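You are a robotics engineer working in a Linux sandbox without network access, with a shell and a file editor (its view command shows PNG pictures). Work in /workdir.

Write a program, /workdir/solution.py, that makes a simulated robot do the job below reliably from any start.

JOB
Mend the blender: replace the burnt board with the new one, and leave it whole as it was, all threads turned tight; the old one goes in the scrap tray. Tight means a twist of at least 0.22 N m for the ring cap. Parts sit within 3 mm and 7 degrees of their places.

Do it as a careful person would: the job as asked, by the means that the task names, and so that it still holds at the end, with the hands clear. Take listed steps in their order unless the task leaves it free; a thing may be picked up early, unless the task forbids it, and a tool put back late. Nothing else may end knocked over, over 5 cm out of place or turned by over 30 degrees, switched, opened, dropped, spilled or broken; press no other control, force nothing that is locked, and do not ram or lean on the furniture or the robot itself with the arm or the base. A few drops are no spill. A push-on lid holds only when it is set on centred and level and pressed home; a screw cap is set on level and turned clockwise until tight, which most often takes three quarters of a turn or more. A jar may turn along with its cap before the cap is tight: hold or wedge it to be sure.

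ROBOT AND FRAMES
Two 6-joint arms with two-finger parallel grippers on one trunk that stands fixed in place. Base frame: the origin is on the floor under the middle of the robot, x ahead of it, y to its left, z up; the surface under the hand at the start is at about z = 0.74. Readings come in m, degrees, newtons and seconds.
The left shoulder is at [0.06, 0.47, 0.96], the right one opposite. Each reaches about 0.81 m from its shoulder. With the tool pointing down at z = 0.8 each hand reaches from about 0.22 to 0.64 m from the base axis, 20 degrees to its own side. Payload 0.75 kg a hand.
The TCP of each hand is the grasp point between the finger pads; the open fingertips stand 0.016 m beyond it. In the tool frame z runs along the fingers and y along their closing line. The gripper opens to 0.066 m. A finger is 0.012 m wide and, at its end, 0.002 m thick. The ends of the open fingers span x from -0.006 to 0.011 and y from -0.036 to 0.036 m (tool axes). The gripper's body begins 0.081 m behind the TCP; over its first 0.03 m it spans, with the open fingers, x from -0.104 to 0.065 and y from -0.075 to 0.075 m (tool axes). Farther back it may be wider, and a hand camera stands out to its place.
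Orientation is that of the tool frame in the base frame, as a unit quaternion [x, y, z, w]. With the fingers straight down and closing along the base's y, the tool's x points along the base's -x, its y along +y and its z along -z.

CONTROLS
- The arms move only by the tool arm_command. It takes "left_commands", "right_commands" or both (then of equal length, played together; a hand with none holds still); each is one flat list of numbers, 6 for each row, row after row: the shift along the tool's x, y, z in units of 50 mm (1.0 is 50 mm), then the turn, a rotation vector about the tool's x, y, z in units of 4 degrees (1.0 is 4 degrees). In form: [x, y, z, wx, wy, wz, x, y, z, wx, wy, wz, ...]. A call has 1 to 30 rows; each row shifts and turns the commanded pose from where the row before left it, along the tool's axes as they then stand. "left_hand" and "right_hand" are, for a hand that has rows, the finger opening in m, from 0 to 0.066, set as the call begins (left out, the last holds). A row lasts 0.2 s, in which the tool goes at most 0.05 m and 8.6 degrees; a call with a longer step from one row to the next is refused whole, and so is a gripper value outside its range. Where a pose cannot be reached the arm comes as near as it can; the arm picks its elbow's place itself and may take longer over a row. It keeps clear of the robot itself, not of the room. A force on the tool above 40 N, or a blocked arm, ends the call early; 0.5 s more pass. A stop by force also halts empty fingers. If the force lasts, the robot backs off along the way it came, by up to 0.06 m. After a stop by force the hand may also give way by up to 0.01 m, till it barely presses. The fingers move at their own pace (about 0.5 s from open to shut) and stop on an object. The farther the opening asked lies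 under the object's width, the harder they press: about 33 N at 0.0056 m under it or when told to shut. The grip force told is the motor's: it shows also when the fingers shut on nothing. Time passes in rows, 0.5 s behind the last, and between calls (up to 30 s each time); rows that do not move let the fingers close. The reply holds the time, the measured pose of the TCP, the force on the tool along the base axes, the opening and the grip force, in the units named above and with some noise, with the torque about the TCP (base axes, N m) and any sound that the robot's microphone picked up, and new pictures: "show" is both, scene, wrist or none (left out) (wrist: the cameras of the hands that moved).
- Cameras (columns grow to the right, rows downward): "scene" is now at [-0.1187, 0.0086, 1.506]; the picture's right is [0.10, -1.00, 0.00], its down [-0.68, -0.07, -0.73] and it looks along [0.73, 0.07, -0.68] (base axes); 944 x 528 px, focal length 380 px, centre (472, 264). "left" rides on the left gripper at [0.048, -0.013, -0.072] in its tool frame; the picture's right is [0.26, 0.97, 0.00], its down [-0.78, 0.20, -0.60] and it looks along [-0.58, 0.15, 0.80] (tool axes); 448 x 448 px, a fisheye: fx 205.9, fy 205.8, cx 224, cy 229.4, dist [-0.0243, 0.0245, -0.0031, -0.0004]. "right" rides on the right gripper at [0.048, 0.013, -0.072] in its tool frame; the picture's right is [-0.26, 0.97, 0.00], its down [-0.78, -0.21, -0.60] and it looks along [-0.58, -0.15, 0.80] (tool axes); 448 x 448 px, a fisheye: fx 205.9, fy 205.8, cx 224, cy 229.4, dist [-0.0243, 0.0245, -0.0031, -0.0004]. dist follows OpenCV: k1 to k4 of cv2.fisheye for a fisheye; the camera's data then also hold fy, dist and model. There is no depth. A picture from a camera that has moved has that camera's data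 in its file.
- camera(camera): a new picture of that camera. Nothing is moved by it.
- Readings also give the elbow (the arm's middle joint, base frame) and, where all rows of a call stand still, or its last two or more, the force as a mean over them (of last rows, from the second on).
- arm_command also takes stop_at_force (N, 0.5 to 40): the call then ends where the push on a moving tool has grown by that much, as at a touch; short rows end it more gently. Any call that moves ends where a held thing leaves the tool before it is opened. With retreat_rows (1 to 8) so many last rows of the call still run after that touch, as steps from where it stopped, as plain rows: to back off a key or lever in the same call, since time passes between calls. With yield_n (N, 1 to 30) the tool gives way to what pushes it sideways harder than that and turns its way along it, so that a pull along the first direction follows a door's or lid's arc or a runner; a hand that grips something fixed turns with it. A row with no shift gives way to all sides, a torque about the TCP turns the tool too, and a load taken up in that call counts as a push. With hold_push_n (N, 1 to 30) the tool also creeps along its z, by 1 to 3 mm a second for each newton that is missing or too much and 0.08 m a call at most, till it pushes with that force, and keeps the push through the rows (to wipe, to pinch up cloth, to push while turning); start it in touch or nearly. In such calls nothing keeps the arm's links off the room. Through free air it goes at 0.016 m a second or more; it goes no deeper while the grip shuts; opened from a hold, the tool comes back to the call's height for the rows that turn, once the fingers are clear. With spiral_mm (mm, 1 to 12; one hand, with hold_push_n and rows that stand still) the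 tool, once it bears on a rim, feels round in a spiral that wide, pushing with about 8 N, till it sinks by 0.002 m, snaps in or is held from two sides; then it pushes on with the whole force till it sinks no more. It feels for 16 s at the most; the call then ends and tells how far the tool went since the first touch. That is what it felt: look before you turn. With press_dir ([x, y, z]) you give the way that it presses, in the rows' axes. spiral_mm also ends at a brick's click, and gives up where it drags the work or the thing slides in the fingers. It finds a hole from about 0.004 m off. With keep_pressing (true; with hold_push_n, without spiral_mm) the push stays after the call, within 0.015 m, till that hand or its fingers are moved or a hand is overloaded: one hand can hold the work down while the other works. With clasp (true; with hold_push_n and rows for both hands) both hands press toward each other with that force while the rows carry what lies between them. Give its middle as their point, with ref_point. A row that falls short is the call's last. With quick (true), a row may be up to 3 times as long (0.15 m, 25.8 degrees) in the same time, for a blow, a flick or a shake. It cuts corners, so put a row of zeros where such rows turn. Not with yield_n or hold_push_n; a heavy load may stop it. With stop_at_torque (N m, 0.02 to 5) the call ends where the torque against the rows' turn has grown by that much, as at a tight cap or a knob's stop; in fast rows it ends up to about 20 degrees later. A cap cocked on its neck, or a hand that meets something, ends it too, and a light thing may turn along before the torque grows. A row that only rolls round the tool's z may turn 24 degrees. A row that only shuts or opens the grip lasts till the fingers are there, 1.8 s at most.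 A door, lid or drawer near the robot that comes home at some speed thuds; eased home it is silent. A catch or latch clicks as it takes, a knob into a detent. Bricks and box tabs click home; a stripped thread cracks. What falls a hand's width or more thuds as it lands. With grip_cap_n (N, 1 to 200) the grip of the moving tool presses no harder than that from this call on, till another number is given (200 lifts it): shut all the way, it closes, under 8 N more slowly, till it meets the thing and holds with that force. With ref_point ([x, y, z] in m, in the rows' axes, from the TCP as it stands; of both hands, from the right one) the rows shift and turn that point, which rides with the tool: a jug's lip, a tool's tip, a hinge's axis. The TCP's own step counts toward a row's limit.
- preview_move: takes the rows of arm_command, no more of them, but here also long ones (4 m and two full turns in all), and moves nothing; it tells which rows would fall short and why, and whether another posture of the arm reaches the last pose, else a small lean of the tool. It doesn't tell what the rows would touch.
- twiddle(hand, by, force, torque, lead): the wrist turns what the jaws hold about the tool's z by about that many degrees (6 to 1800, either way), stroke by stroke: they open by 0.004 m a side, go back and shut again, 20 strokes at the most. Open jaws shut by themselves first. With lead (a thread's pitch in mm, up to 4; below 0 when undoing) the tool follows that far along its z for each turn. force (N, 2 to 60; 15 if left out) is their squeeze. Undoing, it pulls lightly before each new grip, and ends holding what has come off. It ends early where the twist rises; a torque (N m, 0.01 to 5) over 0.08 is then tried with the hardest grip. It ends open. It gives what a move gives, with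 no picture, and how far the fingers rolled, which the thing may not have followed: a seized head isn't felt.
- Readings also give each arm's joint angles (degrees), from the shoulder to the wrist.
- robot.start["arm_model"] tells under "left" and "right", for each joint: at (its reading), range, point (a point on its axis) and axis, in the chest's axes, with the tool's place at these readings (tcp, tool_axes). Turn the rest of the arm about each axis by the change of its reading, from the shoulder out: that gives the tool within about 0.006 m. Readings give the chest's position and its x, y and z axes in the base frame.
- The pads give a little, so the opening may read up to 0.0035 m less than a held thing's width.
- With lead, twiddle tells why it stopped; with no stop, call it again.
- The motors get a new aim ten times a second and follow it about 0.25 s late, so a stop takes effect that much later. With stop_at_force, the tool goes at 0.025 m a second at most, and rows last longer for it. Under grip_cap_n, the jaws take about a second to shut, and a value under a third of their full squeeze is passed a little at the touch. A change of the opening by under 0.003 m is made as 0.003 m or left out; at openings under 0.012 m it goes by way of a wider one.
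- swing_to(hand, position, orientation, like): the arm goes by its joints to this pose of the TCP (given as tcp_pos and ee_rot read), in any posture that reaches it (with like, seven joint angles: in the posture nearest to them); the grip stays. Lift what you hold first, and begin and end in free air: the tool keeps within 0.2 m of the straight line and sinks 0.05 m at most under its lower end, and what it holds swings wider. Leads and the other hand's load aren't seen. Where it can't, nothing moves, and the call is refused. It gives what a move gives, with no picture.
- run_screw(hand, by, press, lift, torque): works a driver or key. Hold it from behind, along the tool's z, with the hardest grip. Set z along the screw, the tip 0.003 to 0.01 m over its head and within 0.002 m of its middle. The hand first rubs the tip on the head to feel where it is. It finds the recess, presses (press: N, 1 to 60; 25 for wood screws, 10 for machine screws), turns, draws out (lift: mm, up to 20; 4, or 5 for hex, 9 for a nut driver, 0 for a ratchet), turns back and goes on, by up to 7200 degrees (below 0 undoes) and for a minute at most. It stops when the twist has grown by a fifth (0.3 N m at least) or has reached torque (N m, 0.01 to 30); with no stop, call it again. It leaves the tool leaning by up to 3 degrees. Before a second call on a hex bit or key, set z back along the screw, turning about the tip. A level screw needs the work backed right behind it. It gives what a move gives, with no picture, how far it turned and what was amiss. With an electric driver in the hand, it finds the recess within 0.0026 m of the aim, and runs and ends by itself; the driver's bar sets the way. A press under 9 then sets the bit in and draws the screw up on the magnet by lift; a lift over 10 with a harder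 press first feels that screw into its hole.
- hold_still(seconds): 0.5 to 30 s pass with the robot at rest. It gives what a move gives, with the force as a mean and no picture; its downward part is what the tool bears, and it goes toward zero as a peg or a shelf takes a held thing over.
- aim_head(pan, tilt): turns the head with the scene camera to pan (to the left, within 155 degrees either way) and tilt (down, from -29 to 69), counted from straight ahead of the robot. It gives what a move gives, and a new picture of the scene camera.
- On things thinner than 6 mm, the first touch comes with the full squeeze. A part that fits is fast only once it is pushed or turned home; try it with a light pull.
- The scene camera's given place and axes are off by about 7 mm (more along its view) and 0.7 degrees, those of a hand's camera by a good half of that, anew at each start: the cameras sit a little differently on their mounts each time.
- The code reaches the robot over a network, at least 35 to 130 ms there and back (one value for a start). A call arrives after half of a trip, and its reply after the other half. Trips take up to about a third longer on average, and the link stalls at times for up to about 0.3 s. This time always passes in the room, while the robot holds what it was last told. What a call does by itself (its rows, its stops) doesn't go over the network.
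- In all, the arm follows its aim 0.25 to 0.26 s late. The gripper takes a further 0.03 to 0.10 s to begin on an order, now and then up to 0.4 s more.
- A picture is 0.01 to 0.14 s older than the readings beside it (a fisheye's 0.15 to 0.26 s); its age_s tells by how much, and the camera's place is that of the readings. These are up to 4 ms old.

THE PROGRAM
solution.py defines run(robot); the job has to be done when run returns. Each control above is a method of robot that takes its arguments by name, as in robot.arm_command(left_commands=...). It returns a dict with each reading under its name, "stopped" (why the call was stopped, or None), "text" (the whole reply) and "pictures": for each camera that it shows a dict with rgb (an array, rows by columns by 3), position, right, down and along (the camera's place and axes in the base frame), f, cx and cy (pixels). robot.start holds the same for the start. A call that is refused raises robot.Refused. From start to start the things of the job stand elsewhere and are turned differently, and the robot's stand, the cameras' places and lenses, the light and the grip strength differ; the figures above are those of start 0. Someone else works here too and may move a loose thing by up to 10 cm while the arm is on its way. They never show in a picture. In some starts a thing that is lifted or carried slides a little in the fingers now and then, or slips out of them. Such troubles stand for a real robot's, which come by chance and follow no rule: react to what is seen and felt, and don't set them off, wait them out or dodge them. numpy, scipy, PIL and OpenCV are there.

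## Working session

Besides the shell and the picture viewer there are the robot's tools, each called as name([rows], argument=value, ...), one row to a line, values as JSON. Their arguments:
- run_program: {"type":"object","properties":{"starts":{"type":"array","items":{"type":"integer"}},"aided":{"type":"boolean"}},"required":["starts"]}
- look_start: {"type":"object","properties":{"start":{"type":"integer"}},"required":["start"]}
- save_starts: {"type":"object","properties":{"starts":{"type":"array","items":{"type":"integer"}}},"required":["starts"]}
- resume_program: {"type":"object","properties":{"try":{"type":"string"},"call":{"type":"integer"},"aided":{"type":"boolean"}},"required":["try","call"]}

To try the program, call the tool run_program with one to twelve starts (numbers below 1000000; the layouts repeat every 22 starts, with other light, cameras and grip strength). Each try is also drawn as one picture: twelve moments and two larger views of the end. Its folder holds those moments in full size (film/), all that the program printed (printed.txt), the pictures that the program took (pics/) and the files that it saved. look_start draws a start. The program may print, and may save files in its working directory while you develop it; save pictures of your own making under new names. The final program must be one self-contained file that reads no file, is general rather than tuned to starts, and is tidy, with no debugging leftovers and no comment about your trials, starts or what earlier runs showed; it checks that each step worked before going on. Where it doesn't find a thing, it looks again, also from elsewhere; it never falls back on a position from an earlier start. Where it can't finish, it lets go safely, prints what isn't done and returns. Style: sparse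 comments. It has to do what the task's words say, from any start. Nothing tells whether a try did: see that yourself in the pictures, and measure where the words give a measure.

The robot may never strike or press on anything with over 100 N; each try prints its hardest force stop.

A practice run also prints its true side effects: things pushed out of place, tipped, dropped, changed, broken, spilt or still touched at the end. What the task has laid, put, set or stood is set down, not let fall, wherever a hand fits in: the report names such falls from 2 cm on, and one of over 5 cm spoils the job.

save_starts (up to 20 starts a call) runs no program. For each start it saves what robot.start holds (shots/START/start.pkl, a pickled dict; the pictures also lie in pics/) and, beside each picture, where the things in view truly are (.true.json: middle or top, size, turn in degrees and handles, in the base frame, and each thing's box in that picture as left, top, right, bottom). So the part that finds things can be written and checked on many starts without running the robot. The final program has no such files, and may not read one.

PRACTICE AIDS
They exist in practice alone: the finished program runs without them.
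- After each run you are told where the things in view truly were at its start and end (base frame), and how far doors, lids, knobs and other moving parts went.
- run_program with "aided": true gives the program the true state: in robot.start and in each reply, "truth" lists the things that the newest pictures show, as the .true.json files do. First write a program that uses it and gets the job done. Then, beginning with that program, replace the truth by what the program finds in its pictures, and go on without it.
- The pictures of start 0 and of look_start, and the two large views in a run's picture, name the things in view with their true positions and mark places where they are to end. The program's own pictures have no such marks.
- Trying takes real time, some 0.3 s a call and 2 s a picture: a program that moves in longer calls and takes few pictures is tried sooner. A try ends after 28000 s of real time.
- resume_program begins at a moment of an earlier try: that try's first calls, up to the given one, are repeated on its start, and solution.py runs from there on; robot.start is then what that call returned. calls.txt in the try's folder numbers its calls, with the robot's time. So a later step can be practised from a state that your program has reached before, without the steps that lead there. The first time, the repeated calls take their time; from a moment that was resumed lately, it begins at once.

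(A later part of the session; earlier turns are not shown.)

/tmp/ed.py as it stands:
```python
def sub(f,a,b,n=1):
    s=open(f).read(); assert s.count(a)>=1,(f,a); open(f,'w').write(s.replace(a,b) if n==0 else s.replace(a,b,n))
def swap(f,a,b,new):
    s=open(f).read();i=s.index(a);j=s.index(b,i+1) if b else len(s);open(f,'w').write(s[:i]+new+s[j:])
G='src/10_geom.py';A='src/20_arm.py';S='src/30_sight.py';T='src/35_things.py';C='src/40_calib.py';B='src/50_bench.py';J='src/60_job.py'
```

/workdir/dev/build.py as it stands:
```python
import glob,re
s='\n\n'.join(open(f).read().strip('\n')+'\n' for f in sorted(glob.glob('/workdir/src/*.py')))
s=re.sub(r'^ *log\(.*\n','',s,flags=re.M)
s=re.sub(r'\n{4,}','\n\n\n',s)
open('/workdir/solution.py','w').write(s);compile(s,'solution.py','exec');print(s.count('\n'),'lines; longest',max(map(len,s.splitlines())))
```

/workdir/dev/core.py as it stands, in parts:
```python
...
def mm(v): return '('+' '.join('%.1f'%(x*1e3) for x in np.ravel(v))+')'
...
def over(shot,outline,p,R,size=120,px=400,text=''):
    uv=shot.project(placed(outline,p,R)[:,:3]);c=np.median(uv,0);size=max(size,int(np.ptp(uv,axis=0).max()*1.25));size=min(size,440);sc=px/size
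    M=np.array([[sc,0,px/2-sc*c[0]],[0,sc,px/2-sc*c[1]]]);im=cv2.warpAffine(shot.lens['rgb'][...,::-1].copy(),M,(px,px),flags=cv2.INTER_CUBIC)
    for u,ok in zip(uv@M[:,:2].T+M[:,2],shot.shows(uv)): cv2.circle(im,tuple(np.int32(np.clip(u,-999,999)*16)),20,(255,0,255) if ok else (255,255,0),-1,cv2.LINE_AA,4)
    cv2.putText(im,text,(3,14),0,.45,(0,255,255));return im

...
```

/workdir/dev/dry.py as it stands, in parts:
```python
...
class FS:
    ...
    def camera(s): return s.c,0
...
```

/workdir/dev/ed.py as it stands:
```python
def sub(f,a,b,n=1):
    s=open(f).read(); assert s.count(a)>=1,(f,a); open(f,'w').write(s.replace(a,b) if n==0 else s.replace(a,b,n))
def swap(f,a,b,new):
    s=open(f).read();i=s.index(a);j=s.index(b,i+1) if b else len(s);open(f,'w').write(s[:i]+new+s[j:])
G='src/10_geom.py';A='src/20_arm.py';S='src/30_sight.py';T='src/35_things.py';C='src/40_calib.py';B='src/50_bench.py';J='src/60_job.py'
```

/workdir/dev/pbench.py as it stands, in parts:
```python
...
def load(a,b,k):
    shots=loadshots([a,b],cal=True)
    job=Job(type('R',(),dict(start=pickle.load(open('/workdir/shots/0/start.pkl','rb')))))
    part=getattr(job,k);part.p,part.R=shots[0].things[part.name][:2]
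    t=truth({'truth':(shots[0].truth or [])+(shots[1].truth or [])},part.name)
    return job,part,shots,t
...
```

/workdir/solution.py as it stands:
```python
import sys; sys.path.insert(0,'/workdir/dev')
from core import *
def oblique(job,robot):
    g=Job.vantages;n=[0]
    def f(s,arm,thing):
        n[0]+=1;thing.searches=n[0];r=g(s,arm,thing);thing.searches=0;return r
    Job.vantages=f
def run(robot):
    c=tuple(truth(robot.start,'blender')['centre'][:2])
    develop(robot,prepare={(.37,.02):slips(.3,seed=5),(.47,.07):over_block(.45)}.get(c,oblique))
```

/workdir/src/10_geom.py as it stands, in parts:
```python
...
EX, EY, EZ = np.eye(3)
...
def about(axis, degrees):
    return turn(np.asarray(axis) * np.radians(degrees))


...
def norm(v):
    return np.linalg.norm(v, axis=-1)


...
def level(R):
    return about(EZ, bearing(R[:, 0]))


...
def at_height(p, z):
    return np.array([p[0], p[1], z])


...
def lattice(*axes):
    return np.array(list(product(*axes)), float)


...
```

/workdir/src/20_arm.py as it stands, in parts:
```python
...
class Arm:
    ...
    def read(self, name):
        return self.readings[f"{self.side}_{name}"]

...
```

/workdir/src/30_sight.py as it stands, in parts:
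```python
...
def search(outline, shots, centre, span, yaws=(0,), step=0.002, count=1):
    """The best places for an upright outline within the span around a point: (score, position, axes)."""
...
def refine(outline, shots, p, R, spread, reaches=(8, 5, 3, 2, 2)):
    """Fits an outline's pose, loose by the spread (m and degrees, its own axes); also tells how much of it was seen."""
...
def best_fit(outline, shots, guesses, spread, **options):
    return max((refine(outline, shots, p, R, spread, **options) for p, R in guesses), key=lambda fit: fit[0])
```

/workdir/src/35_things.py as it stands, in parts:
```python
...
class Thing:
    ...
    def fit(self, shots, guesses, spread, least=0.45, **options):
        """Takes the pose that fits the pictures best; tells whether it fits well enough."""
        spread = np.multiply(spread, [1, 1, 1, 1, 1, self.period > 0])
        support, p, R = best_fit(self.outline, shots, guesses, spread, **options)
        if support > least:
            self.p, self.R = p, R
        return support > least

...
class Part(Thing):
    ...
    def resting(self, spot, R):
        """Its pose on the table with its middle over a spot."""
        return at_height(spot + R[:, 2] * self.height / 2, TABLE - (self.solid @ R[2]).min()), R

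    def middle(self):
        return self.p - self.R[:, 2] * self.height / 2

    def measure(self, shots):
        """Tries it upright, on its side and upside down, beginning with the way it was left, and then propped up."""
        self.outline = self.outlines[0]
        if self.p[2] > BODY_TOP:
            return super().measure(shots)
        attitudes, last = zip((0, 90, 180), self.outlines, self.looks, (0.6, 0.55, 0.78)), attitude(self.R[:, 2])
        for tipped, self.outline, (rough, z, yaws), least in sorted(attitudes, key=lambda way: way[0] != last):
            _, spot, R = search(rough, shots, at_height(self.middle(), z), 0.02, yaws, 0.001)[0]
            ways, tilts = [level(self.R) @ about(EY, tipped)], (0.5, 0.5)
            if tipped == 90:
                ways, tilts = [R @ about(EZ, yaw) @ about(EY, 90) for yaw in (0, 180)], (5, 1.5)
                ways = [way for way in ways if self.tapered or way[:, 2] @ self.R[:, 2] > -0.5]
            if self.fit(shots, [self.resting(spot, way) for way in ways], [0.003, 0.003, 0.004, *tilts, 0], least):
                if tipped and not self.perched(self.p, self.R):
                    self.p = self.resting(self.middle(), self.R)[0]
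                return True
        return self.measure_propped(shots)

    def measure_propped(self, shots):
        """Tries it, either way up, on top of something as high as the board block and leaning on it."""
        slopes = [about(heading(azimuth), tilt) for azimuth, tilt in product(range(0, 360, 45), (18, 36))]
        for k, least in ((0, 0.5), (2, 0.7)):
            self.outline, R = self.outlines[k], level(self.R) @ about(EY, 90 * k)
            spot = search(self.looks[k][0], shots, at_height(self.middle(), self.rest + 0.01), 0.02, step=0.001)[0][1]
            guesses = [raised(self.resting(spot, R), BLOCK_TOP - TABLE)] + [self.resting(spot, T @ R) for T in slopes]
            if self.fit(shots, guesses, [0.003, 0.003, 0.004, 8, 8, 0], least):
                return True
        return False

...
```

```bash
cd /workdir && export OMP_NUM_THREADS=1 OPENBLAS_NUM_THREADS=1; N=2 python dev/pbench.py 092 093 094 2>&1 | sed 's/np.float64//g' | grep -v "true tilt 0 z 0.7[47][67] seen 0 \|None z None seen 0 False \[((0.9" | tail -40; python - <<'E'
import pickle
for r in pickle.load(open('/tmp/pb.pkl','rb')):
    if r['t'] and r['t']['tilt']>170 and r['k']!='ring' and r['ok']: print(r['f'].split('runs/')[1][:18],r['k'],[(float(a),b) for a,b in r['fits']])
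E
```

```text
MISSED 092_start8/p052_le shell true tilt 92 z 0.767 seen 0 False [((0.15), 0), ((0.4), 90), ((0.16), 180), ((0.17), 0), ((0.22), 180)]
MISSED 092_start8/p084_le shell true tilt 92 z 0.767 seen 0 False [((0.13), 0), ((0.49), 90), ((0.15), 180), ((0.16), 0), ((0.22), 180)]
MISSED 092_start8/p088_le shell true tilt 92 z 0.767 seen 0 False [((0.13), 0), ((0.42), 90), ((0.19), 180), ((0.17), 0), ((0.19), 180)]
WRONG 092_start8/p138_le knob true tilt 31 z 0.755 seen 0 (1.5 -0.3 -3.2) [((0.62), 0)]
MISSED 092_start8/p155_le shell true tilt 92 z 0.767 seen 93 False [((0.43), 90), ((0.18), 0), ((0.15), 180), ((0.22), 0), ((0.21), 180)]
WRONG 093_start15/p112_l knob true tilt 0 z 0.746 seen 180 (0.2 0.7 0.5) [((0.18), 90), ((0.21), 0), ((0.92), 180)]
MISSED 093_start15/p124_l knob true tilt 90 z 0.759 seen 90 False [((0.43), 90), ((0.22), 0), ((0.19), 180), ((0.27), 0), ((0.3), 180)]
WRONG 094_start21/p092_l shell true tilt 180 z 0.777 seen 10 (1.0 4.0 2.9) [((0.27), 90), ((0.41), 0), ((0.66), 180), ((0.53), 0)]
WRONG 094_start21/p143_l ring true tilt None z None seen 180 False [((0.98), 180)]
{'good': 163, 'absent': 74, 'WRONG': 10, 'MISSED': 5} cpu max 0.8
092_start6/p087_le shell [(0.51, 0), (0.17, 90), (0.97, 180)]
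092_start6/p103_le knob [(0.37, 0), (0.16, 90), (0.98, 180)]
092_start6/p107_le knob [(0.95, 180)]
092_start6/p143_le shell [(0.54, 0), (0.2, 90), (0.97, 180)]
092_start6/p179_le knob [(1.0, 180)]
093_start15/p039_l knob [(0.16, 0), (0.14, 90), (0.92, 180)]
093_start15/p070_l knob [(0.92, 180)]
093_start15/p073_l knob [(0.88, 180)]
093_start15/p077_l knob [(0.94, 180)]
093_start15/p109_l knob [(0.95, 180)]
093_start15/p120_l knob [(0.29, 0), (0.18, 90), (0.95, 180)]
093_start15/p137_l knob [(0.25, 0), (0.16, 90), (0.98, 180)]
094_start21/p092_l shell [(0.27, 90), (0.41, 0), (0.66, 180), (0.53, 0)]
094_start21/p095_l shell [(0.4, 0), (0.26, 90), (0.95, 180)]
094_start9/p057_le shell [(0.44, 0), (0.22, 90), (0.81, 180)]
094_start9/p109_le shell [(0.44, 0), (0.23, 90), (0.88, 180)]
```

```bash
cd /workdir && cat > /tmp/o.py <<'E'
import sys; sys.path.insert(0,'/workdir/dev')
from core import *
from pbench import load
ims=[]
for run,n in (('094_start21',92),('091_start1',124)):
    fs=[glob.glob('runs/%s/p%03d_*'%(run,k))[0] for k in(n,n+1)]
    job,part,shots,t=load(*fs,'shell');rough,z,yaws=part.looks[2]
    _,spot,R=search(rough,shots,at_height(part.middle(),z),0.02,yaws,0.001)[0]
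    s,p,R=refine(part.outlines[2],shots,*part.resting(spot,about(EY,180)),[0.003,0.003,0.004,.5,.5,0]);print(s,p)
    ims+=[over(sh,part.outlines[2]*MIRRORED,p,R,120,400,run) for sh in shots]
cv2.imwrite('/tmp/a.png',np.hstack(ims))
E
python /tmp/o.py
```

```text
0.75 [0.4474 0.1932 0.7366]
0.671875 [0.5083 0.3267 0.7474]
```

View /tmp/a.png

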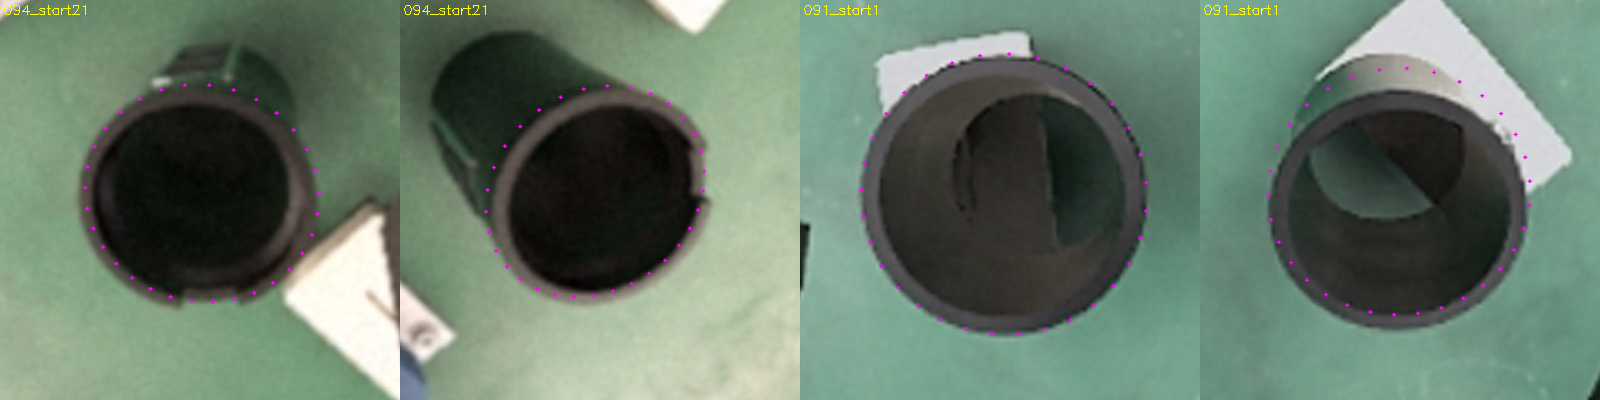

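```bash
cd /workdir && python - <<'E'
import sys; sys.path.insert(0,'dev')
from ed import *
sub(T,"for k, least in ((0, 0.5), (2, 0.7)):","for k, least in ((0, 0.7), (2, 0.7), (0, 0.5)):")
E
cat > /tmp/o.py <<'E'
import sys; sys.path.insert(0,'/workdir/dev')
from core import *
from pbench import load
ims=[]
for run,n in (('092_start8',52),('092_start8',84),('092_start8',88),('092_start8',155)):
    fs=[glob.glob('runs/%s/p%03d_*'%(run,k))[0] for k in(n,n+1)]
    job,part,shots,t=load(*fs,'shell');rough,z,yaws=part.looks[1]
    sc,spot,R=search(rough,shots,at_height(part.middle(),z),0.02,yaws,0.001)[0]
    s,p,R=best_fit(part.outlines[1],shots,[part.resting(spot,R@about(EZ,y)@about(EY,90)) for y in(0,180)],[0.003,0.003,0.004,5,1.5,0]);print(sc,s,mm(part.middle()),mm(spot),mm(p-R[:,2]*.0375),t['centre'],t['yaw'],[x['centre'] for sh in shots for x in sh.truth if x['name']=='handle shell'])
    ims+=[over(sh,part.outlines[1]((sh.camera()[0]-p)@R),p,R,200,300,str(n)) for sh in shots]
cv2.imwrite('/tmp/a.png',np.vstack([np.hstack(ims[:4]),np.hstack(ims[4:])]))
E
python /tmp/o.py
```

```text
0.3511168 0.3956043956043956 (558.0 262.0 730.5) (566.0 264.0 768.0) (564.9 265.2 768.7) [0.55, 0.263, 0.767] 14.0 [[0.55, 0.263, 0.767], [0.55, 0.263, 0.767]]
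0.35092965 0.48936170212765956 (556.0 260.0 730.5) (566.0 263.0 768.0) (561.1 260.2 767.0) [0.55, 0.263, 0.767] 14.0 [[0.55, 0.263, 0.767], [0.55, 0.263, 0.767]]
0.36204624 0.41711229946524064 (560.0 262.0 730.5) (566.0 264.0 768.0) (564.4 264.8 769.3) [0.55, 0.263, 0.767] 14.0 [[0.55, 0.263, 0.767], [0.55, 0.263, 0.767]]
0.29987207 0.42934782608695654 (557.7 255.6 768.1) (567.7 262.6 768.0) (559.8 256.1 767.4) [0.55, 0.263, 0.767] 14.0 [[0.55, 0.263, 0.767], [0.55, 0.263, 0.767]]
```

View /tmp/a.png

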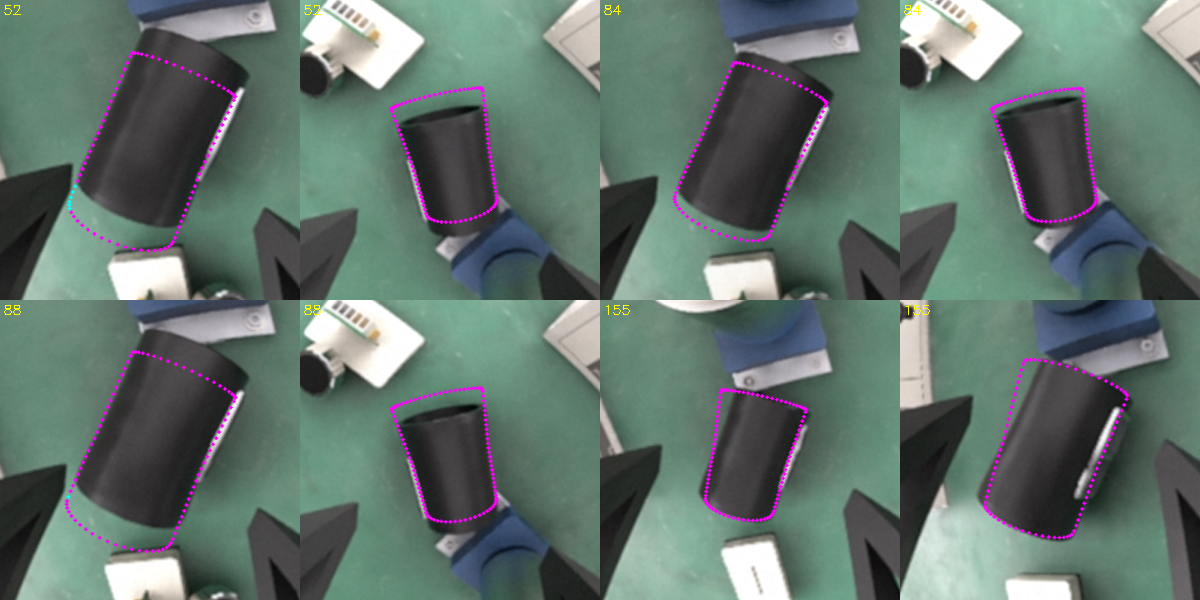

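```bash
cd /workdir && python - <<'E'
import sys; sys.path.insert(0,'dev')
from ed import *
sub(T,'''            ways, tilts = [level(self.R) @ about(EY, tipped)], (0.5, 0.5)
            if tipped == 90:
                ways, tilts = [R @ about(EZ, yaw) @ about(EY, 90) for yaw in (0, 180)], (5, 1.5)
                ways = [way for way in ways if self.tapered or way[:, 2] @ self.R[:, 2] > -0.5]
            if self.fit(shots, [self.resting(spot, way) for way in ways], [0.003, 0.003, 0.004, *tilts, 0], least):
''','''            spots, ways, tilts = [spot], [level(self.R) @ about(EY, tipped)], (0.5, 0.5)
            if tipped == 90:
                spots = spot + self.height * lattice((0, 0.11, -0.11), (0, 0.06, -0.06), [0]) @ R.T
                ways, tilts = [R @ about(EZ, yaw) @ about(EY, 90) for yaw in (0, 180)], (5, 1.5)
                ways = [way for way in ways if self.tapered or way[:, 2] @ self.R[:, 2] > -0.5]
            guesses = [self.resting(*pose) for pose in product(spots, ways)]
            if self.fit(shots, guesses, [0.003, 0.003, 0.004, *tilts, 0], least):
''')
E
export OMP_NUM_THREADS=1 OPENBLAS_NUM_THREADS=1; N=2 timeout 570 python dev/pbench.py 091 092 093 094 084 073 2>&1 | sed 's/np.float64//g' | grep -v "true tilt 0 z 0.7[47][67] seen 0 \|None z None seen [0-9]* False .*((0.9" | tail -40; python - <<'E'
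import pickle,numpy as np,collections
G=collections.defaultdict(list)
for r in pickle.load(open('/tmp/pb.pkl','rb')):
    s=[float(a) for a,b in r['fits'] if b==90]
    if s and r['t']: G[r['k'],abs(r['t']['tilt']-90)<20 and np.linalg.norm((r['prior']-r['t']['centre'])[:2])<.03].append(s[0])
for k,v in sorted(G.items()): v=sorted(v);print(k,len(v),v[:8] if k[1] else v[-8:])
E
```

```text
WRONG 073_start6/p014_le shell true tilt None z None seen 92 False [((0.81), 90)]
WRONG 091_start1/p227_le knob true tilt 15 z 0.751 seen 0 (-0.4 0.7 -2.1) [((0.77), 0)]
WRONG 091_start11/p066_l knob true tilt 90 z 0.759 seen 90 (-7.9 -3.1 -0.2) [((0.8), 90)]
WRONG 091_start5/p044_le ring true tilt 33 z 0.759 seen 22 (0.9 0.2 -2.6) [((0.34), 0), ((0.14), 90), ((0.38), 180), ((0.63), 0), ((0.66), 180), ((0.63), 0)]
WRONG 092_start8/p138_le knob true tilt 31 z 0.755 seen 0 (1.5 -0.3 -3.2) [((0.62), 0)]
WRONG 093_start15/p112_l knob true tilt 0 z 0.746 seen 180 (0.2 0.7 0.5) [((0.2), 90), ((0.21), 0), ((0.92), 180)]
WRONG 094_start21/p092_l shell true tilt 180 z 0.777 seen 10 (1.0 4.0 2.9) [((0.28), 90), ((0.41), 0), ((0.66), 180), ((0.53), 0), ((0.66), 180), ((0.53), 0)]
{'good': 389, 'absent': 142, 'WRONG': 31} cpu max 1.5
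('knob', False) 45 [0.36, 0.39, 0.39, 0.39, 0.39, 0.41, 0.43, 0.48]
('knob', np.True_) 9 [0.64, 0.64, 0.68, 0.7, 0.7, 0.7, 0.73, 0.8]
('ring', False) 92 [0.43, 0.43, 0.44, 0.46, 0.47, 0.47, 0.49, 0.52]
('ring', np.True_) 5 [0.79, 0.88, 0.88, 0.91, 0.91]
('shell', False) 51 [0.39, 0.39, 0.4, 0.41, 0.42, 0.46, 0.47, 0.95]
('shell', np.True_) 52 [0.7, 0.7, 0.71, 0.74, 0.74, 0.75, 0.76, 0.78]
```

```bash
cd /workdir && python - <<'E'
import sys; sys.path.insert(0,'dev')
from ed import *
sub(T,"((0, 0.7), (2, 0.7), (0, 0.5))","((0, 0.7), (2, 0.64), (0, 0.5))")
sub(T,"(0.6, 0.55, 0.78)","(0.6, 0.58, 0.78)")
E
for d in runs/09[234]_*; do echo -n "$(basename $d) "; for n in "knob" "ring cap" "shell"; do grep "inspect -> True $n" $d/log.txt | tail -1 | sed 's/.*TRUE//; s/\[.*\] yaw/yaw/; s/yaw [-0-9.]* //' | tr '\n' '|'; done; echo; done; grep -A12 "pic 113" runs/093_start15/log.txt | grep "inspect ->" | cut -c1-170;  grep -B6 "pic 112" runs/093_start15/log.txt | cut -c1-170
```

```text
092_start0  tilt 0 z [0.954, 0.967]| tilt 0 z [0.941, 0.953]| tilt 0 z [0.866, 0.941]|
092_start1  tilt 0 z [0.954, 0.967]| tilt 0 z [0.941, 0.953]| tilt 0 z [0.866, 0.941]|
092_start11  tilt 0 z [0.954, 0.967]| tilt 0 z [0.941, 0.953]| tilt 0 z [0.866, 0.941]|
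092_start2  tilt 0 z [0.954, 0.967]| tilt 0 z [0.941, 0.953]| tilt 0 z [0.866, 0.941]|
092_start3  tilt 0 z [0.954, 0.967]| tilt 0 z [0.941, 0.953]| tilt 0 z [0.866, 0.941]|
092_start5  tilt 0 z [0.954, 0.967]| tilt 0 z [0.941, 0.953]| tilt 0 z [0.866, 0.941]|
092_start6  tilt 0 z [0.954, 0.967]| tilt 0 z [0.941, 0.953]| tilt 0 z [0.866, 0.941]|
092_start7  tilt 0 z [0.954, 0.967]| tilt 0 z [0.941, 0.953]| tilt 0 z [0.866, 0.941]|
092_start8  tilt 0 z [0.954, 0.967]| tilt 0 z [0.941, 0.953]| tilt 0 z [0.866, 0.941]|
092_start9  tilt 0 z [0.954, 0.967]| tilt 180 z [0.74, 0.752]| tilt 0 z [0.74, 0.815]|
093_start10  tilt 0 z [0.74, 0.753]| tilt 0 z [0.74, 0.752]| tilt 0 z [0.866, 0.941]|
093_start12  tilt 0 z [0.954, 0.967]| tilt 0 z [0.941, 0.953]| tilt 0 z [0.866, 0.941]|
093_start13  tilt 0 z [0.954, 0.967]| tilt 0 z [0.941, 0.953]| tilt 0 z [0.866, 0.941]|
093_start14  tilt 0 z [0.954, 0.967]| tilt 0 z [0.941, 0.953]| tilt 0 z [0.866, 0.941]|
093_start15  tilt 0 z [0.954, 0.967]| tilt 0 z [0.941, 0.953]| tilt 0 z [0.866, 0.941]|
093_start16  tilt 0 z [0.954, 0.967]| tilt 0 z [0.941, 0.953]| tilt 0 z [0.866, 0.941]|
093_start17  tilt 0 z [0.954, 0.967]| tilt 0 z [0.941, 0.953]| tilt 0 z [0.866, 0.941]|
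093_start18  tilt 0 z [0.954, 0.967]| tilt 0 z [0.941, 0.953]| tilt 0 z [0.866, 0.941]|
093_start19  tilt 0 z [0.954, 0.967]| tilt 0 z [0.941, 0.953]| tilt 0 z [0.866, 0.941]|
093_start20 
094_start20  tilt 0 z [0.954, 0.967]| tilt 0 z [0.941, 0.953]| tilt 0 z [0.866, 0.941]|
094_start21  tilt 0 z [0.954, 0.967]| tilt 0 z [0.941, 0.953]| tilt 0 z [0.866, 0.941]|
094_start4  tilt 0 z [0.954, 0.967]| tilt 0 z [0.941, 0.953]| tilt 0 z [0.866, 0.941]|
094_start9  tilt 0 z [0.954, 0.967]| tilt 0 z [0.941, 0.953]| tilt 0 z [0.866, 0.941]|
  inspect -> True knob (296.3 450.3 740.0)[yaw -17.4 z [ -0.  -0. -90.]] TRUE [0.294, 0.452, 0.746] yaw -87.0 tilt 0 z [0.74, 0.753]
grip -> r (0.066,) 0.0660 0.2N
line -> r (330.5 -542.5 1080.0) err (0.2 -0.5 -0.1) F [7.8, -2.8, 4.6] Tz -0.03
find knob
  inspect knob (288.3 414.7 753.0)[yaw -102.6 z [-45.  -44.6  -4.8]] TRUE [0.294, 0.452, 0.746] yaw -87.0 tilt 0 z [0.74, 0.753]
    travel -> l (280.5 434.9 819.8) err (8.9 1.9 7.1) q [ -3.  -7. 152.  28.  28.  42.]
    grip -> l (0.066,) 0.0660 0.1N
    pic 112
```

```bash
cd /workdir && python - <<'E'
import sys; sys.path.insert(0,'dev')
from ed import *
sub(T,'''            _, spot, R = search(rough, shots, at_height(self.middle(), z), 0.02, yaws, 0.001)[0]
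            spots, ways''','''            centre = at_height(self.middle(), z)
            _, spot, R = search(rough, shots, centre, 0.02, yaws, 0.001)[0]
            spots, ways''')
sub(T,'''            if self.fit(shots, guesses, [0.003, 0.003, 0.004, *tilts, 0], least):
                if tipped and''','''            # At the edge of the search, a bare rim may be found while the face within it was missed.
            sure = tipped < 180 or abs(spot - centre).max() < 0.018
            if self.fit(shots, guesses, [0.003, 0.003, 0.004, *tilts, 0], least) and sure:
                if tipped and''')
E
export OMP_NUM_THREADS=1 OPENBLAS_NUM_THREADS=1; N=2 timeout 570 python dev/pbench.py 091 092 093 094 084 073 2>&1 | sed 's/np.float64//g' | grep -v "true tilt 0 z 0.7[47][67] seen [0-3] \|None z None seen [0-9]* False .*((0.9" | tail -40; sed -n '/^class Part/,/^    def span/p' src/35_things.py
```

```text
WRONG 073_start6/p014_le shell true tilt None z None seen 92 False [((0.81), 90)]
WRONG 091_start1/p227_le knob true tilt 15 z 0.751 seen 0 (-0.4 0.7 -2.1) [((0.77), 0)]
WRONG 091_start11/p066_l knob true tilt 90 z 0.759 seen 90 (-7.9 -3.1 -0.2) [((0.8), 90)]
WRONG 091_start4/p134_le ring true tilt 180 z 0.763 seen 163 (0.1 0.6 -3.1) [((0.38), 0), ((0.29), 90), ((0.44), 180), ((0.61), 0), ((0.66), 180)]
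WRONG 092_start8/p138_le knob true tilt 31 z 0.755 seen 0 (1.5 -0.3 -3.2) [((0.62), 0)]
WRONG 094_start21/p092_l shell true tilt 180 z 0.777 seen 167 (-8.3 -4.0 3.3) [((0.28), 90), ((0.41), 0), ((0.66), 180), ((0.53), 0), ((0.66), 180)]
{'good': 390, 'absent': 142, 'WRONG': 30} cpu max 1.5
class Part(Thing):
    """A round part of the blender. A fall may leave it on its side or upside down."""

    def __init__(self, name, face, colour, radii, height, depth, chrome=False):
        top, foot = radii[0], radii[-1]
        super().__init__(name, face, drum((top + foot) / 2, (-height, 0)), TABLE + height)
        self.diameter, self.height, self.depth, self.tapered = top + foot, height, depth, top != foot
        rims = [circle(r, z, colour, 24)[:, :3] for r, z in zip(radii, np.linspace(0, -height, len(radii)))]
        # Chrome mirrors the table except where it faces up.
        rims = np.array([rim[rim[:, 0] < -0.68 * top] if chrome else rim for rim in rims])
        self.outlines = face, partial(flank, rims, colour), circle(foot, height, colour, 32)
        width, z = np.ptp(rims[..., 1]), TABLE + foot - rims[..., 0].mean()
        self.looks += [(oblong(height, width, 0, colour, 0.004), z, range(0, 180, 6)),
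                       (circle(foot, 0, colour, 32), self.rest, [0])]

    def resting(self, spot, R):
        """Its pose on the table with its middle over a spot."""
        return at_height(spot + R[:, 2] * self.height / 2, TABLE - (self.solid @ R[2]).min()), R

    def middle(self):
        return self.p - self.R[:, 2] * self.height / 2

    def measure(self, shots):
        """Tries it upright, on its side and upside down, beginning with the way it was left, and then propped up."""
        self.outline = self.outlines[0]
        if self.p[2] > BODY_TOP:
            return super().measure(shots)
        attitudes, last = zip((0, 90, 180), self.outlines, self.looks, (0.6, 0.58, 0.78)), attitude(self.R[:, 2])
        for tipped, self.outline, (rough, z, yaws), least in sorted(attitudes, key=lambda way: way[0] != last):
            centre = at_height(self.middle(), z)
            _, spot, R = search(rough, shots, centre, 0.02, yaws, 0.001)[0]
            spots, ways, tilts = [spot], [level(self.R) @ about(EY, tipped)], (0.5, 0.5)
            if tipped == 90:
                spots = spot + self.height * lattice((0, 0.11, -0.11), (0, 0.06, -0.06), [0]) @ R.T
                ways, tilts = [R @ about(EZ, yaw) @ about(EY, 90) for yaw in (0, 180)], (5, 1.5)
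                ways = [way for way in ways if self.tapered or way[:, 2] @ self.R[:, 2] > -0.5]
            guesses = [self.resting(*pose) for pose in product(spots, ways)]
            # At the edge of the search, a bare rim may be found while the face within it was missed.
            sure = tipped < 180 or abs(spot - centre).max() < 0.018
            if self.fit(shots, guesses, [0.003, 0.003, 0.004, *tilts, 0], least) and sure:
                if tipped and not self.perched(self.p, self.R):
                    self.p = self.resting(self.middle(), self.R)[0]
                return True
        return self.measure_propped(shots)

    def measure_propped(self, shots):
        """Tries it, either way up, on top of something as high as the board block and leaning on it."""
        slopes = [about(heading(azimuth), tilt) for azimuth, tilt in product(range(0, 360, 45), (18, 36))]
        for k, least in ((0, 0.7), (2, 0.64), (0, 0.5)):
            self.outline, R = self.outlines[k], level(self.R) @ about(EY, 90 * k)
            spot = search(self.looks[k][0], shots, at_height(self.middle(), self.rest + 0.01), 0.02, step=0.001)[0][1]
            guesses = [raised(self.resting(spot, R), BLOCK_TOP - TABLE)] + [self.resting(spot, T @ R) for T in slopes]
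            if self.fit(shots, guesses, [0.003, 0.003, 0.004, 8, 8, 0], least):
                return True
        return False

    def span(self, grasp):
```

```bash
cd /workdir && python dev/build.py && wc solution.py && awk '{ if (length($0)>m) m=length($0) } END {print m}' solution.py && grep -n "dev\.\|open(\|pickle\|truth\|log(" solution.py | head -20; python -c "import ast;ast.parse(open('solution.py').read())"
```

```text
1841 lines; longest 120
 1841 11004 89726 solution.py
120
825:        if abs(np.diff(np.log(self.face(shots) @ LIGHT + 5))).mean() > 0.07:
980:    hue = np.diff(np.log([shot.sample(u, cv2.blur(shot.image, (3, 3))) + 5 for shot, u in zip(shots, uv)]), axis=-1)
```

run_program(starts=[325,326,327,328,329,330,331,332,333,334,335,336])

```text
start 325: the program ran to its end; ended at 2046 s after 1028 calls; force stops 0; side effects: none; picture: runs/095_start325/film.png
truly, at the start (base frame, m): new board middle [0.364, -0.015, 0.744], turned 169.0 degrees; handle shell middle [0.37, 0.12, 0.903], turned -90.0 degrees; ring cap middle [0.37, 0.12, 0.947], turned -90.0 degrees; top knob middle [0.37, 0.12, 0.96], turned -90.0 degrees; scrap tray top [0.41, -0.18, 0.744], turned -90.0 degrees; blender body middle [0.37, 0.12, 0.854], turned -90.0 degrees; board block middle [0.43, 0.32, 0.748], turned -90.0 degrees; scrap tray middle [0.41, -0.18, 0.757], turned -90.0 degrees
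truly, at the end (base frame, m): handle shell middle [0.37, 0.12, 0.903], turned -87.0 degrees; ring cap middle [0.37, 0.12, 0.947], turned 58.0 degrees; top knob middle [0.37, 0.12, 0.96], turned -90.0 degrees; burnt board middle [0.41, -0.183, 0.749], turned 134.0 degrees; scrap tray top [0.412, -0.181, 0.744], turned -89.0 degrees; board block middle [0.429, 0.32, 0.748], turned -90.0 degrees

start 326: the program ran to its end; ended at 1927 s after 1010 calls; force stops 0; side effects: none; picture: runs/095_start326/film.png
truly, at the start (base frame, m): new board middle [0.576, 0.235, 0.744], turned -101.0 degrees; handle shell middle [0.47, 0.12, 0.903], turned -90.0 degrees; ring cap middle [0.47, 0.12, 0.947], turned -90.0 degrees; top knob middle [0.47, 0.12, 0.96], turned -90.0 degrees; scrap tray top [0.51, -0.18, 0.744], turned -90.0 degrees; blender body middle [0.47, 0.12, 0.854], turned -90.0 degrees; scrap tray middle [0.51, -0.18, 0.757], turned -90.0 degrees; board block middle [0.53, 0.32, 0.748], turned -90.0 degrees
truly, at the end (base frame, m): handle shell middle [0.47, 0.12, 0.903], turned -87.0 degrees; ring cap middle [0.47, 0.12, 0.947], turned 66.0 degrees; top knob middle [0.47, 0.12, 0.96], turned -90.0 degrees; burnt board middle [0.513, -0.178, 0.749], turned 122.0 degrees; scrap tray top [0.51, -0.18, 0.744], turned -90.0 degrees; board block middle [0.528, 0.32, 0.748], turned -91.0 degrees

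start 327: the program ran to its end; ended at 1880 s after 960 calls; force stops 0; side effects: none; picture: runs/095_start327/film.png
truly, at the start (base frame, m): new board middle [0.471, 0.189, 0.744], turned 127.0 degrees; handle shell middle [0.47, 0.07, 0.903], turned -90.0 degrees; ring cap middle [0.47, 0.07, 0.947], turned -90.0 degrees; top knob middle [0.47, 0.07, 0.96], turned -90.0 degrees; scrap tray top [0.51, -0.23, 0.744], turned -90.0 degrees; blender body middle [0.47, 0.07, 0.854], turned -90.0 degrees; scrap tray middle [0.51, -0.23, 0.757], turned -90.0 degrees
truly, at the end (base frame, m): handle shell middle [0.47, 0.07, 0.903], turned -90.0 degrees; ring cap middle [0.47, 0.07, 0.947], turned 63.0 degrees; top knob middle [0.47, 0.07, 0.96], turned -91.0 degrees; burnt board middle [0.513, -0.228, 0.749], turned 119.0 degrees; scrap tray top [0.51, -0.23, 0.744], turned -90.0 degrees

start 328: the program ran to its end; ended at 2059 s after 1086 calls; force stops 0; side effects: none; picture: runs/095_start328/film.png
truly, at the start (base frame, m): new board middle [0.279, 0.111, 0.744], turned 96.0 degrees; handle shell middle [0.37, 0.02, 0.903], turned -90.0 degrees; ring cap middle [0.37, 0.02, 0.947], turned -90.0 degrees; top knob middle [0.37, 0.02, 0.96], turned -90.0 degrees; scrap tray top [0.41, -0.28, 0.744], turned -90.0 degrees; blender body middle [0.37, 0.02, 0.854], turned -90.0 degrees; board block middle [0.43, 0.22, 0.748], turned -90.0 degrees; scrap tray middle [0.41, -0.28, 0.757], turned -90.0 degrees; leaflet middle [0.593, -0.269, 0.873], turned -88.0 degrees
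truly, at the end (base frame, m): handle shell middle [0.37, 0.02, 0.903], turned -91.0 degrees; ring cap middle [0.37, 0.02, 0.947], turned 60.0 degrees; top knob middle [0.37, 0.02, 0.96], turned -77.0 degrees; burnt board middle [0.413, -0.28, 0.749], turned 120.0 degrees; scrap tray top [0.411, -0.28, 0.744], turned -90.0 degrees; scrap tray middle [0.411, -0.28, 0.757], turned -90.0 degrees

start 329: the program ran to its end; ended at 1988 s after 1022 calls; force stops 0; side effects: none; picture: runs/095_start329/film.png
truly, at the start (base frame, m): new board middle [0.382, 0.251, 0.744], turned 35.0 degrees; handle shell middle [0.47, 0.07, 0.903], turned -90.0 degrees; ring cap middle [0.47, 0.07, 0.947], turned -90.0 degrees; top knob middle [0.47, 0.07, 0.96], turned -90.0 degrees; scrap tray top [0.51, -0.23, 0.744], turned -90.0 degrees; blender body middle [0.47, 0.07, 0.854], turned -90.0 degrees; board block middle [0.423, 0.279, 0.748], turned -71.0 degrees
truly, at the end (base frame, m): handle shell middle [0.47, 0.071, 0.903], turned -97.0 degrees; ring cap middle [0.47, 0.07, 0.947], turned 50.0 degrees; top knob middle [0.47, 0.07, 0.96], turned -84.0 degrees; burnt board middle [0.512, -0.231, 0.749], turned 120.0 degrees; scrap tray top [0.511, -0.231, 0.744], turned -90.0 degrees; board block middle [0.424, 0.279, 0.748], turned -73.0 degrees

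start 330: the program ran to its end; ended at 2146 s after 1094 calls; force stops 0; side effects: none; picture: runs/095_start330/film.png
truly, at the start (base frame, m): new board middle [0.519, -0.025, 0.744], turned 36.0 degrees; handle shell middle [0.42, 0.07, 0.903], turned -90.0 degrees; ring cap middle [0.42, 0.07, 0.947], turned -90.0 degrees; top knob middle [0.42, 0.07, 0.96], turned -90.0 degrees; scrap tray top [0.46, -0.23, 0.744], turned -90.0 degrees; blender body middle [0.42, 0.07, 0.854], turned -90.0 degrees; scrap tray middle [0.46, -0.23, 0.757], turned -90.0 degrees
truly, at the end (base frame, m): handle shell middle [0.42, 0.07, 0.903], turned -91.0 degrees; ring cap middle [0.42, 0.07, 0.947], turned 68.0 degrees; top knob middle [0.42, 0.07, 0.96], turned -89.0 degrees; burnt board middle [0.46, -0.231, 0.749], turned 122.0 degrees; scrap tray top [0.461, -0.231, 0.744], turned -90.0 degrees
stand_board: the new board has turned in the fingers

start 331: the program ran to its end; ended at 2018 s after 1037 calls; force stops 0; side effects: none; picture: runs/095_start331/film.png
truly, at the start (base frame, m): new board middle [0.456, -0.015, 0.744], turned -156.0 degrees; handle shell middle [0.47, 0.12, 0.903], turned -90.0 degrees; ring cap middle [0.47, 0.12, 0.947], turned -90.0 degrees; top knob middle [0.47, 0.12, 0.96], turned -90.0 degrees; scrap tray top [0.51, -0.18, 0.744], turned -90.0 degrees; blender body middle [0.47, 0.12, 0.854], turned -90.0 degrees; scrap tray middle [0.51, -0.18, 0.757], turned -90.0 degrees; board block middle [0.53, 0.32, 0.748], turned -90.0 degrees
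truly, at the end (base frame, m): handle shell middle [0.47, 0.12, 0.903], turned -87.0 degrees; ring cap middle [0.47, 0.12, 0.947], turned 53.0 degrees; top knob middle [0.47, 0.12, 0.96], turned -91.0 degrees; burnt board middle [0.513, -0.179, 0.749], turned 123.0 degrees; scrap tray top [0.51, -0.18, 0.744], turned -90.0 degrees; board block middle [0.528, 0.321, 0.748], turned -91.0 degrees

start 332: the program ran to its end; ended at 2221 s after 1106 calls; force stops 0; side effects: none; picture: runs/095_start332/film.png
truly, at the start (base frame, m): new board middle [0.625, 0.343, 0.744], turned 22.0 degrees; handle shell middle [0.47, 0.17, 0.903], turned -90.0 degrees; ring cap middle [0.47, 0.17, 0.947], turned -90.0 degrees; top knob middle [0.47, 0.17, 0.96], turned -90.0 degrees; scrap tray top [0.51, -0.13, 0.744], turned -90.0 degrees; blender body middle [0.47, 0.17, 0.854], turned -90.0 degrees; scrap tray middle [0.51, -0.13, 0.757], turned -90.0 degrees
truly, at the end (base frame, m): handle shell middle [0.471, 0.17, 0.903], turned -88.0 degrees; ring cap middle [0.47, 0.17, 0.947], turned 58.0 degrees; top knob middle [0.47, 0.17, 0.96], turned -90.0 degrees; burnt board middle [0.512, -0.129, 0.749], turned 172.0 degrees; scrap tray top [0.51, -0.13, 0.744], turned -90.0 degrees; board block middle [0.528, 0.37, 0.748], turned -91.0 degrees
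scrap_burnt: the burnt board is not where it was

start 333: the program ran to its end; ended at 1942 s after 1023 calls; force stops 0; side effects: none; picture: runs/095_start333/film.png
truly, at the start (base frame, m): new board middle [0.637, 0.375, 0.744], turned 8.0 degrees; handle shell middle [0.52, 0.17, 0.903], turned -90.0 degrees; ring cap middle [0.52, 0.17, 0.947], turned -90.0 degrees; top knob middle [0.52, 0.17, 0.96], turned -90.0 degrees; scrap tray top [0.56, -0.13, 0.744], turned -90.0 degrees; blender body middle [0.52, 0.17, 0.854], turned -90.0 degrees
truly, at the end (base frame, m): handle shell middle [0.52, 0.17, 0.903], turned -95.0 degrees; ring cap middle [0.52, 0.17, 0.947], turned 69.0 degrees; top knob middle [0.52, 0.17, 0.96], turned -90.0 degrees; burnt board middle [0.562, -0.128, 0.749], turned -115.0 degrees; scrap tray top [0.56, -0.13, 0.744], turned -90.0 degrees; board block middle [0.581, 0.37, 0.748], turned -91.0 degrees

start 334: the program ran to its end; ended at 2076 s after 1056 calls; force stops 0; side effects: none; picture: runs/095_start334/film.png
truly, at the start (base frame, m): new board middle [0.637, 0.351, 0.75], turned -114.0 degrees; handle shell middle [0.52, 0.17, 0.903], turned -90.0 degrees; ring cap middle [0.52, 0.17, 0.947], turned -90.0 degrees; top knob middle [0.52, 0.17, 0.96], turned -90.0 degrees; scrap tray top [0.56, -0.13, 0.744], turned -90.0 degrees; blender body middle [0.52, 0.17, 0.854], turned -90.0 degrees
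truly, at the end (base frame, m): handle shell middle [0.52, 0.17, 0.903], turned -92.0 degrees; ring cap middle [0.52, 0.17, 0.947], turned 53.0 degrees; top knob middle [0.52, 0.17, 0.96], turned -90.0 degrees; burnt board middle [0.563, -0.128, 0.749], turned -115.0 degrees; scrap tray top [0.56, -0.13, 0.744], turned -90.0 degrees
fit_ring: the ring cap is not where it was

start 335: the program ran to its end; ended at 2059 s after 1054 calls; force stops 0; side effects: none; picture: runs/095_start335/film.png
truly, at the start (base frame, m): new board middle [0.654, 0.311, 0.744], turned 85.0 degrees; handle shell middle [0.47, 0.12, 0.903], turned -90.0 degrees; ring cap middle [0.47, 0.12, 0.947], turned -90.0 degrees; top knob middle [0.47, 0.12, 0.96], turned -90.0 degrees; scrap tray top [0.51, -0.18, 0.744], turned -90.0 degrees; blender body middle [0.47, 0.12, 0.854], turned -90.0 degrees; scrap tray middle [0.51, -0.18, 0.757], turned -90.0 degrees; board block middle [0.53, 0.32, 0.748], turned -90.0 degrees
truly, at the end (base frame, m): handle shell middle [0.47, 0.12, 0.903], turned -93.0 degrees; ring cap middle [0.47, 0.12, 0.947], turned 50.0 degrees; top knob middle [0.47, 0.12, 0.96], turned -90.0 degrees; burnt board middle [0.512, -0.179, 0.749], turned 124.0 degrees; scrap tray top [0.51, -0.18, 0.744], turned -90.0 degrees; board block middle [0.529, 0.32, 0.748], turned -90.0 degrees
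stand_board: the new board is not where it was

start 336: the program ran to its end; ended at 1968 s after 990 calls; force stops 0; side effects: none; picture: runs/095_start336/film.png
truly, at the start (base frame, m): new board middle [0.481, 0.225, 0.744], turned 4.0 degrees; handle shell middle [0.42, 0.12, 0.903], turned -90.0 degrees; ring cap middle [0.42, 0.12, 0.947], turned -90.0 degrees; top knob middle [0.42, 0.12, 0.96], turned -90.0 degrees; scrap tray top [0.46, -0.18, 0.744], turned -90.0 degrees; blender body middle [0.42, 0.12, 0.854], turned -90.0 degrees; board block middle [0.48, 0.32, 0.748], turned -90.0 degrees; scrap tray middle [0.46, -0.18, 0.757], turned -90.0 degrees
truly, at the end (base frame, m): handle shell middle [0.42, 0.12, 0.903], turned -92.0 degrees; ring cap middle [0.42, 0.12, 0.947], turned 85.0 degrees; top knob middle [0.42, 0.12, 0.96], turned -90.0 degrees; burnt board middle [0.463, -0.178, 0.749], turned 125.0 degrees; scrap tray top [0.46, -0.18, 0.744], turned -90.0 degrees; board block middle [0.481, 0.319, 0.748], turned -91.0 degrees
```

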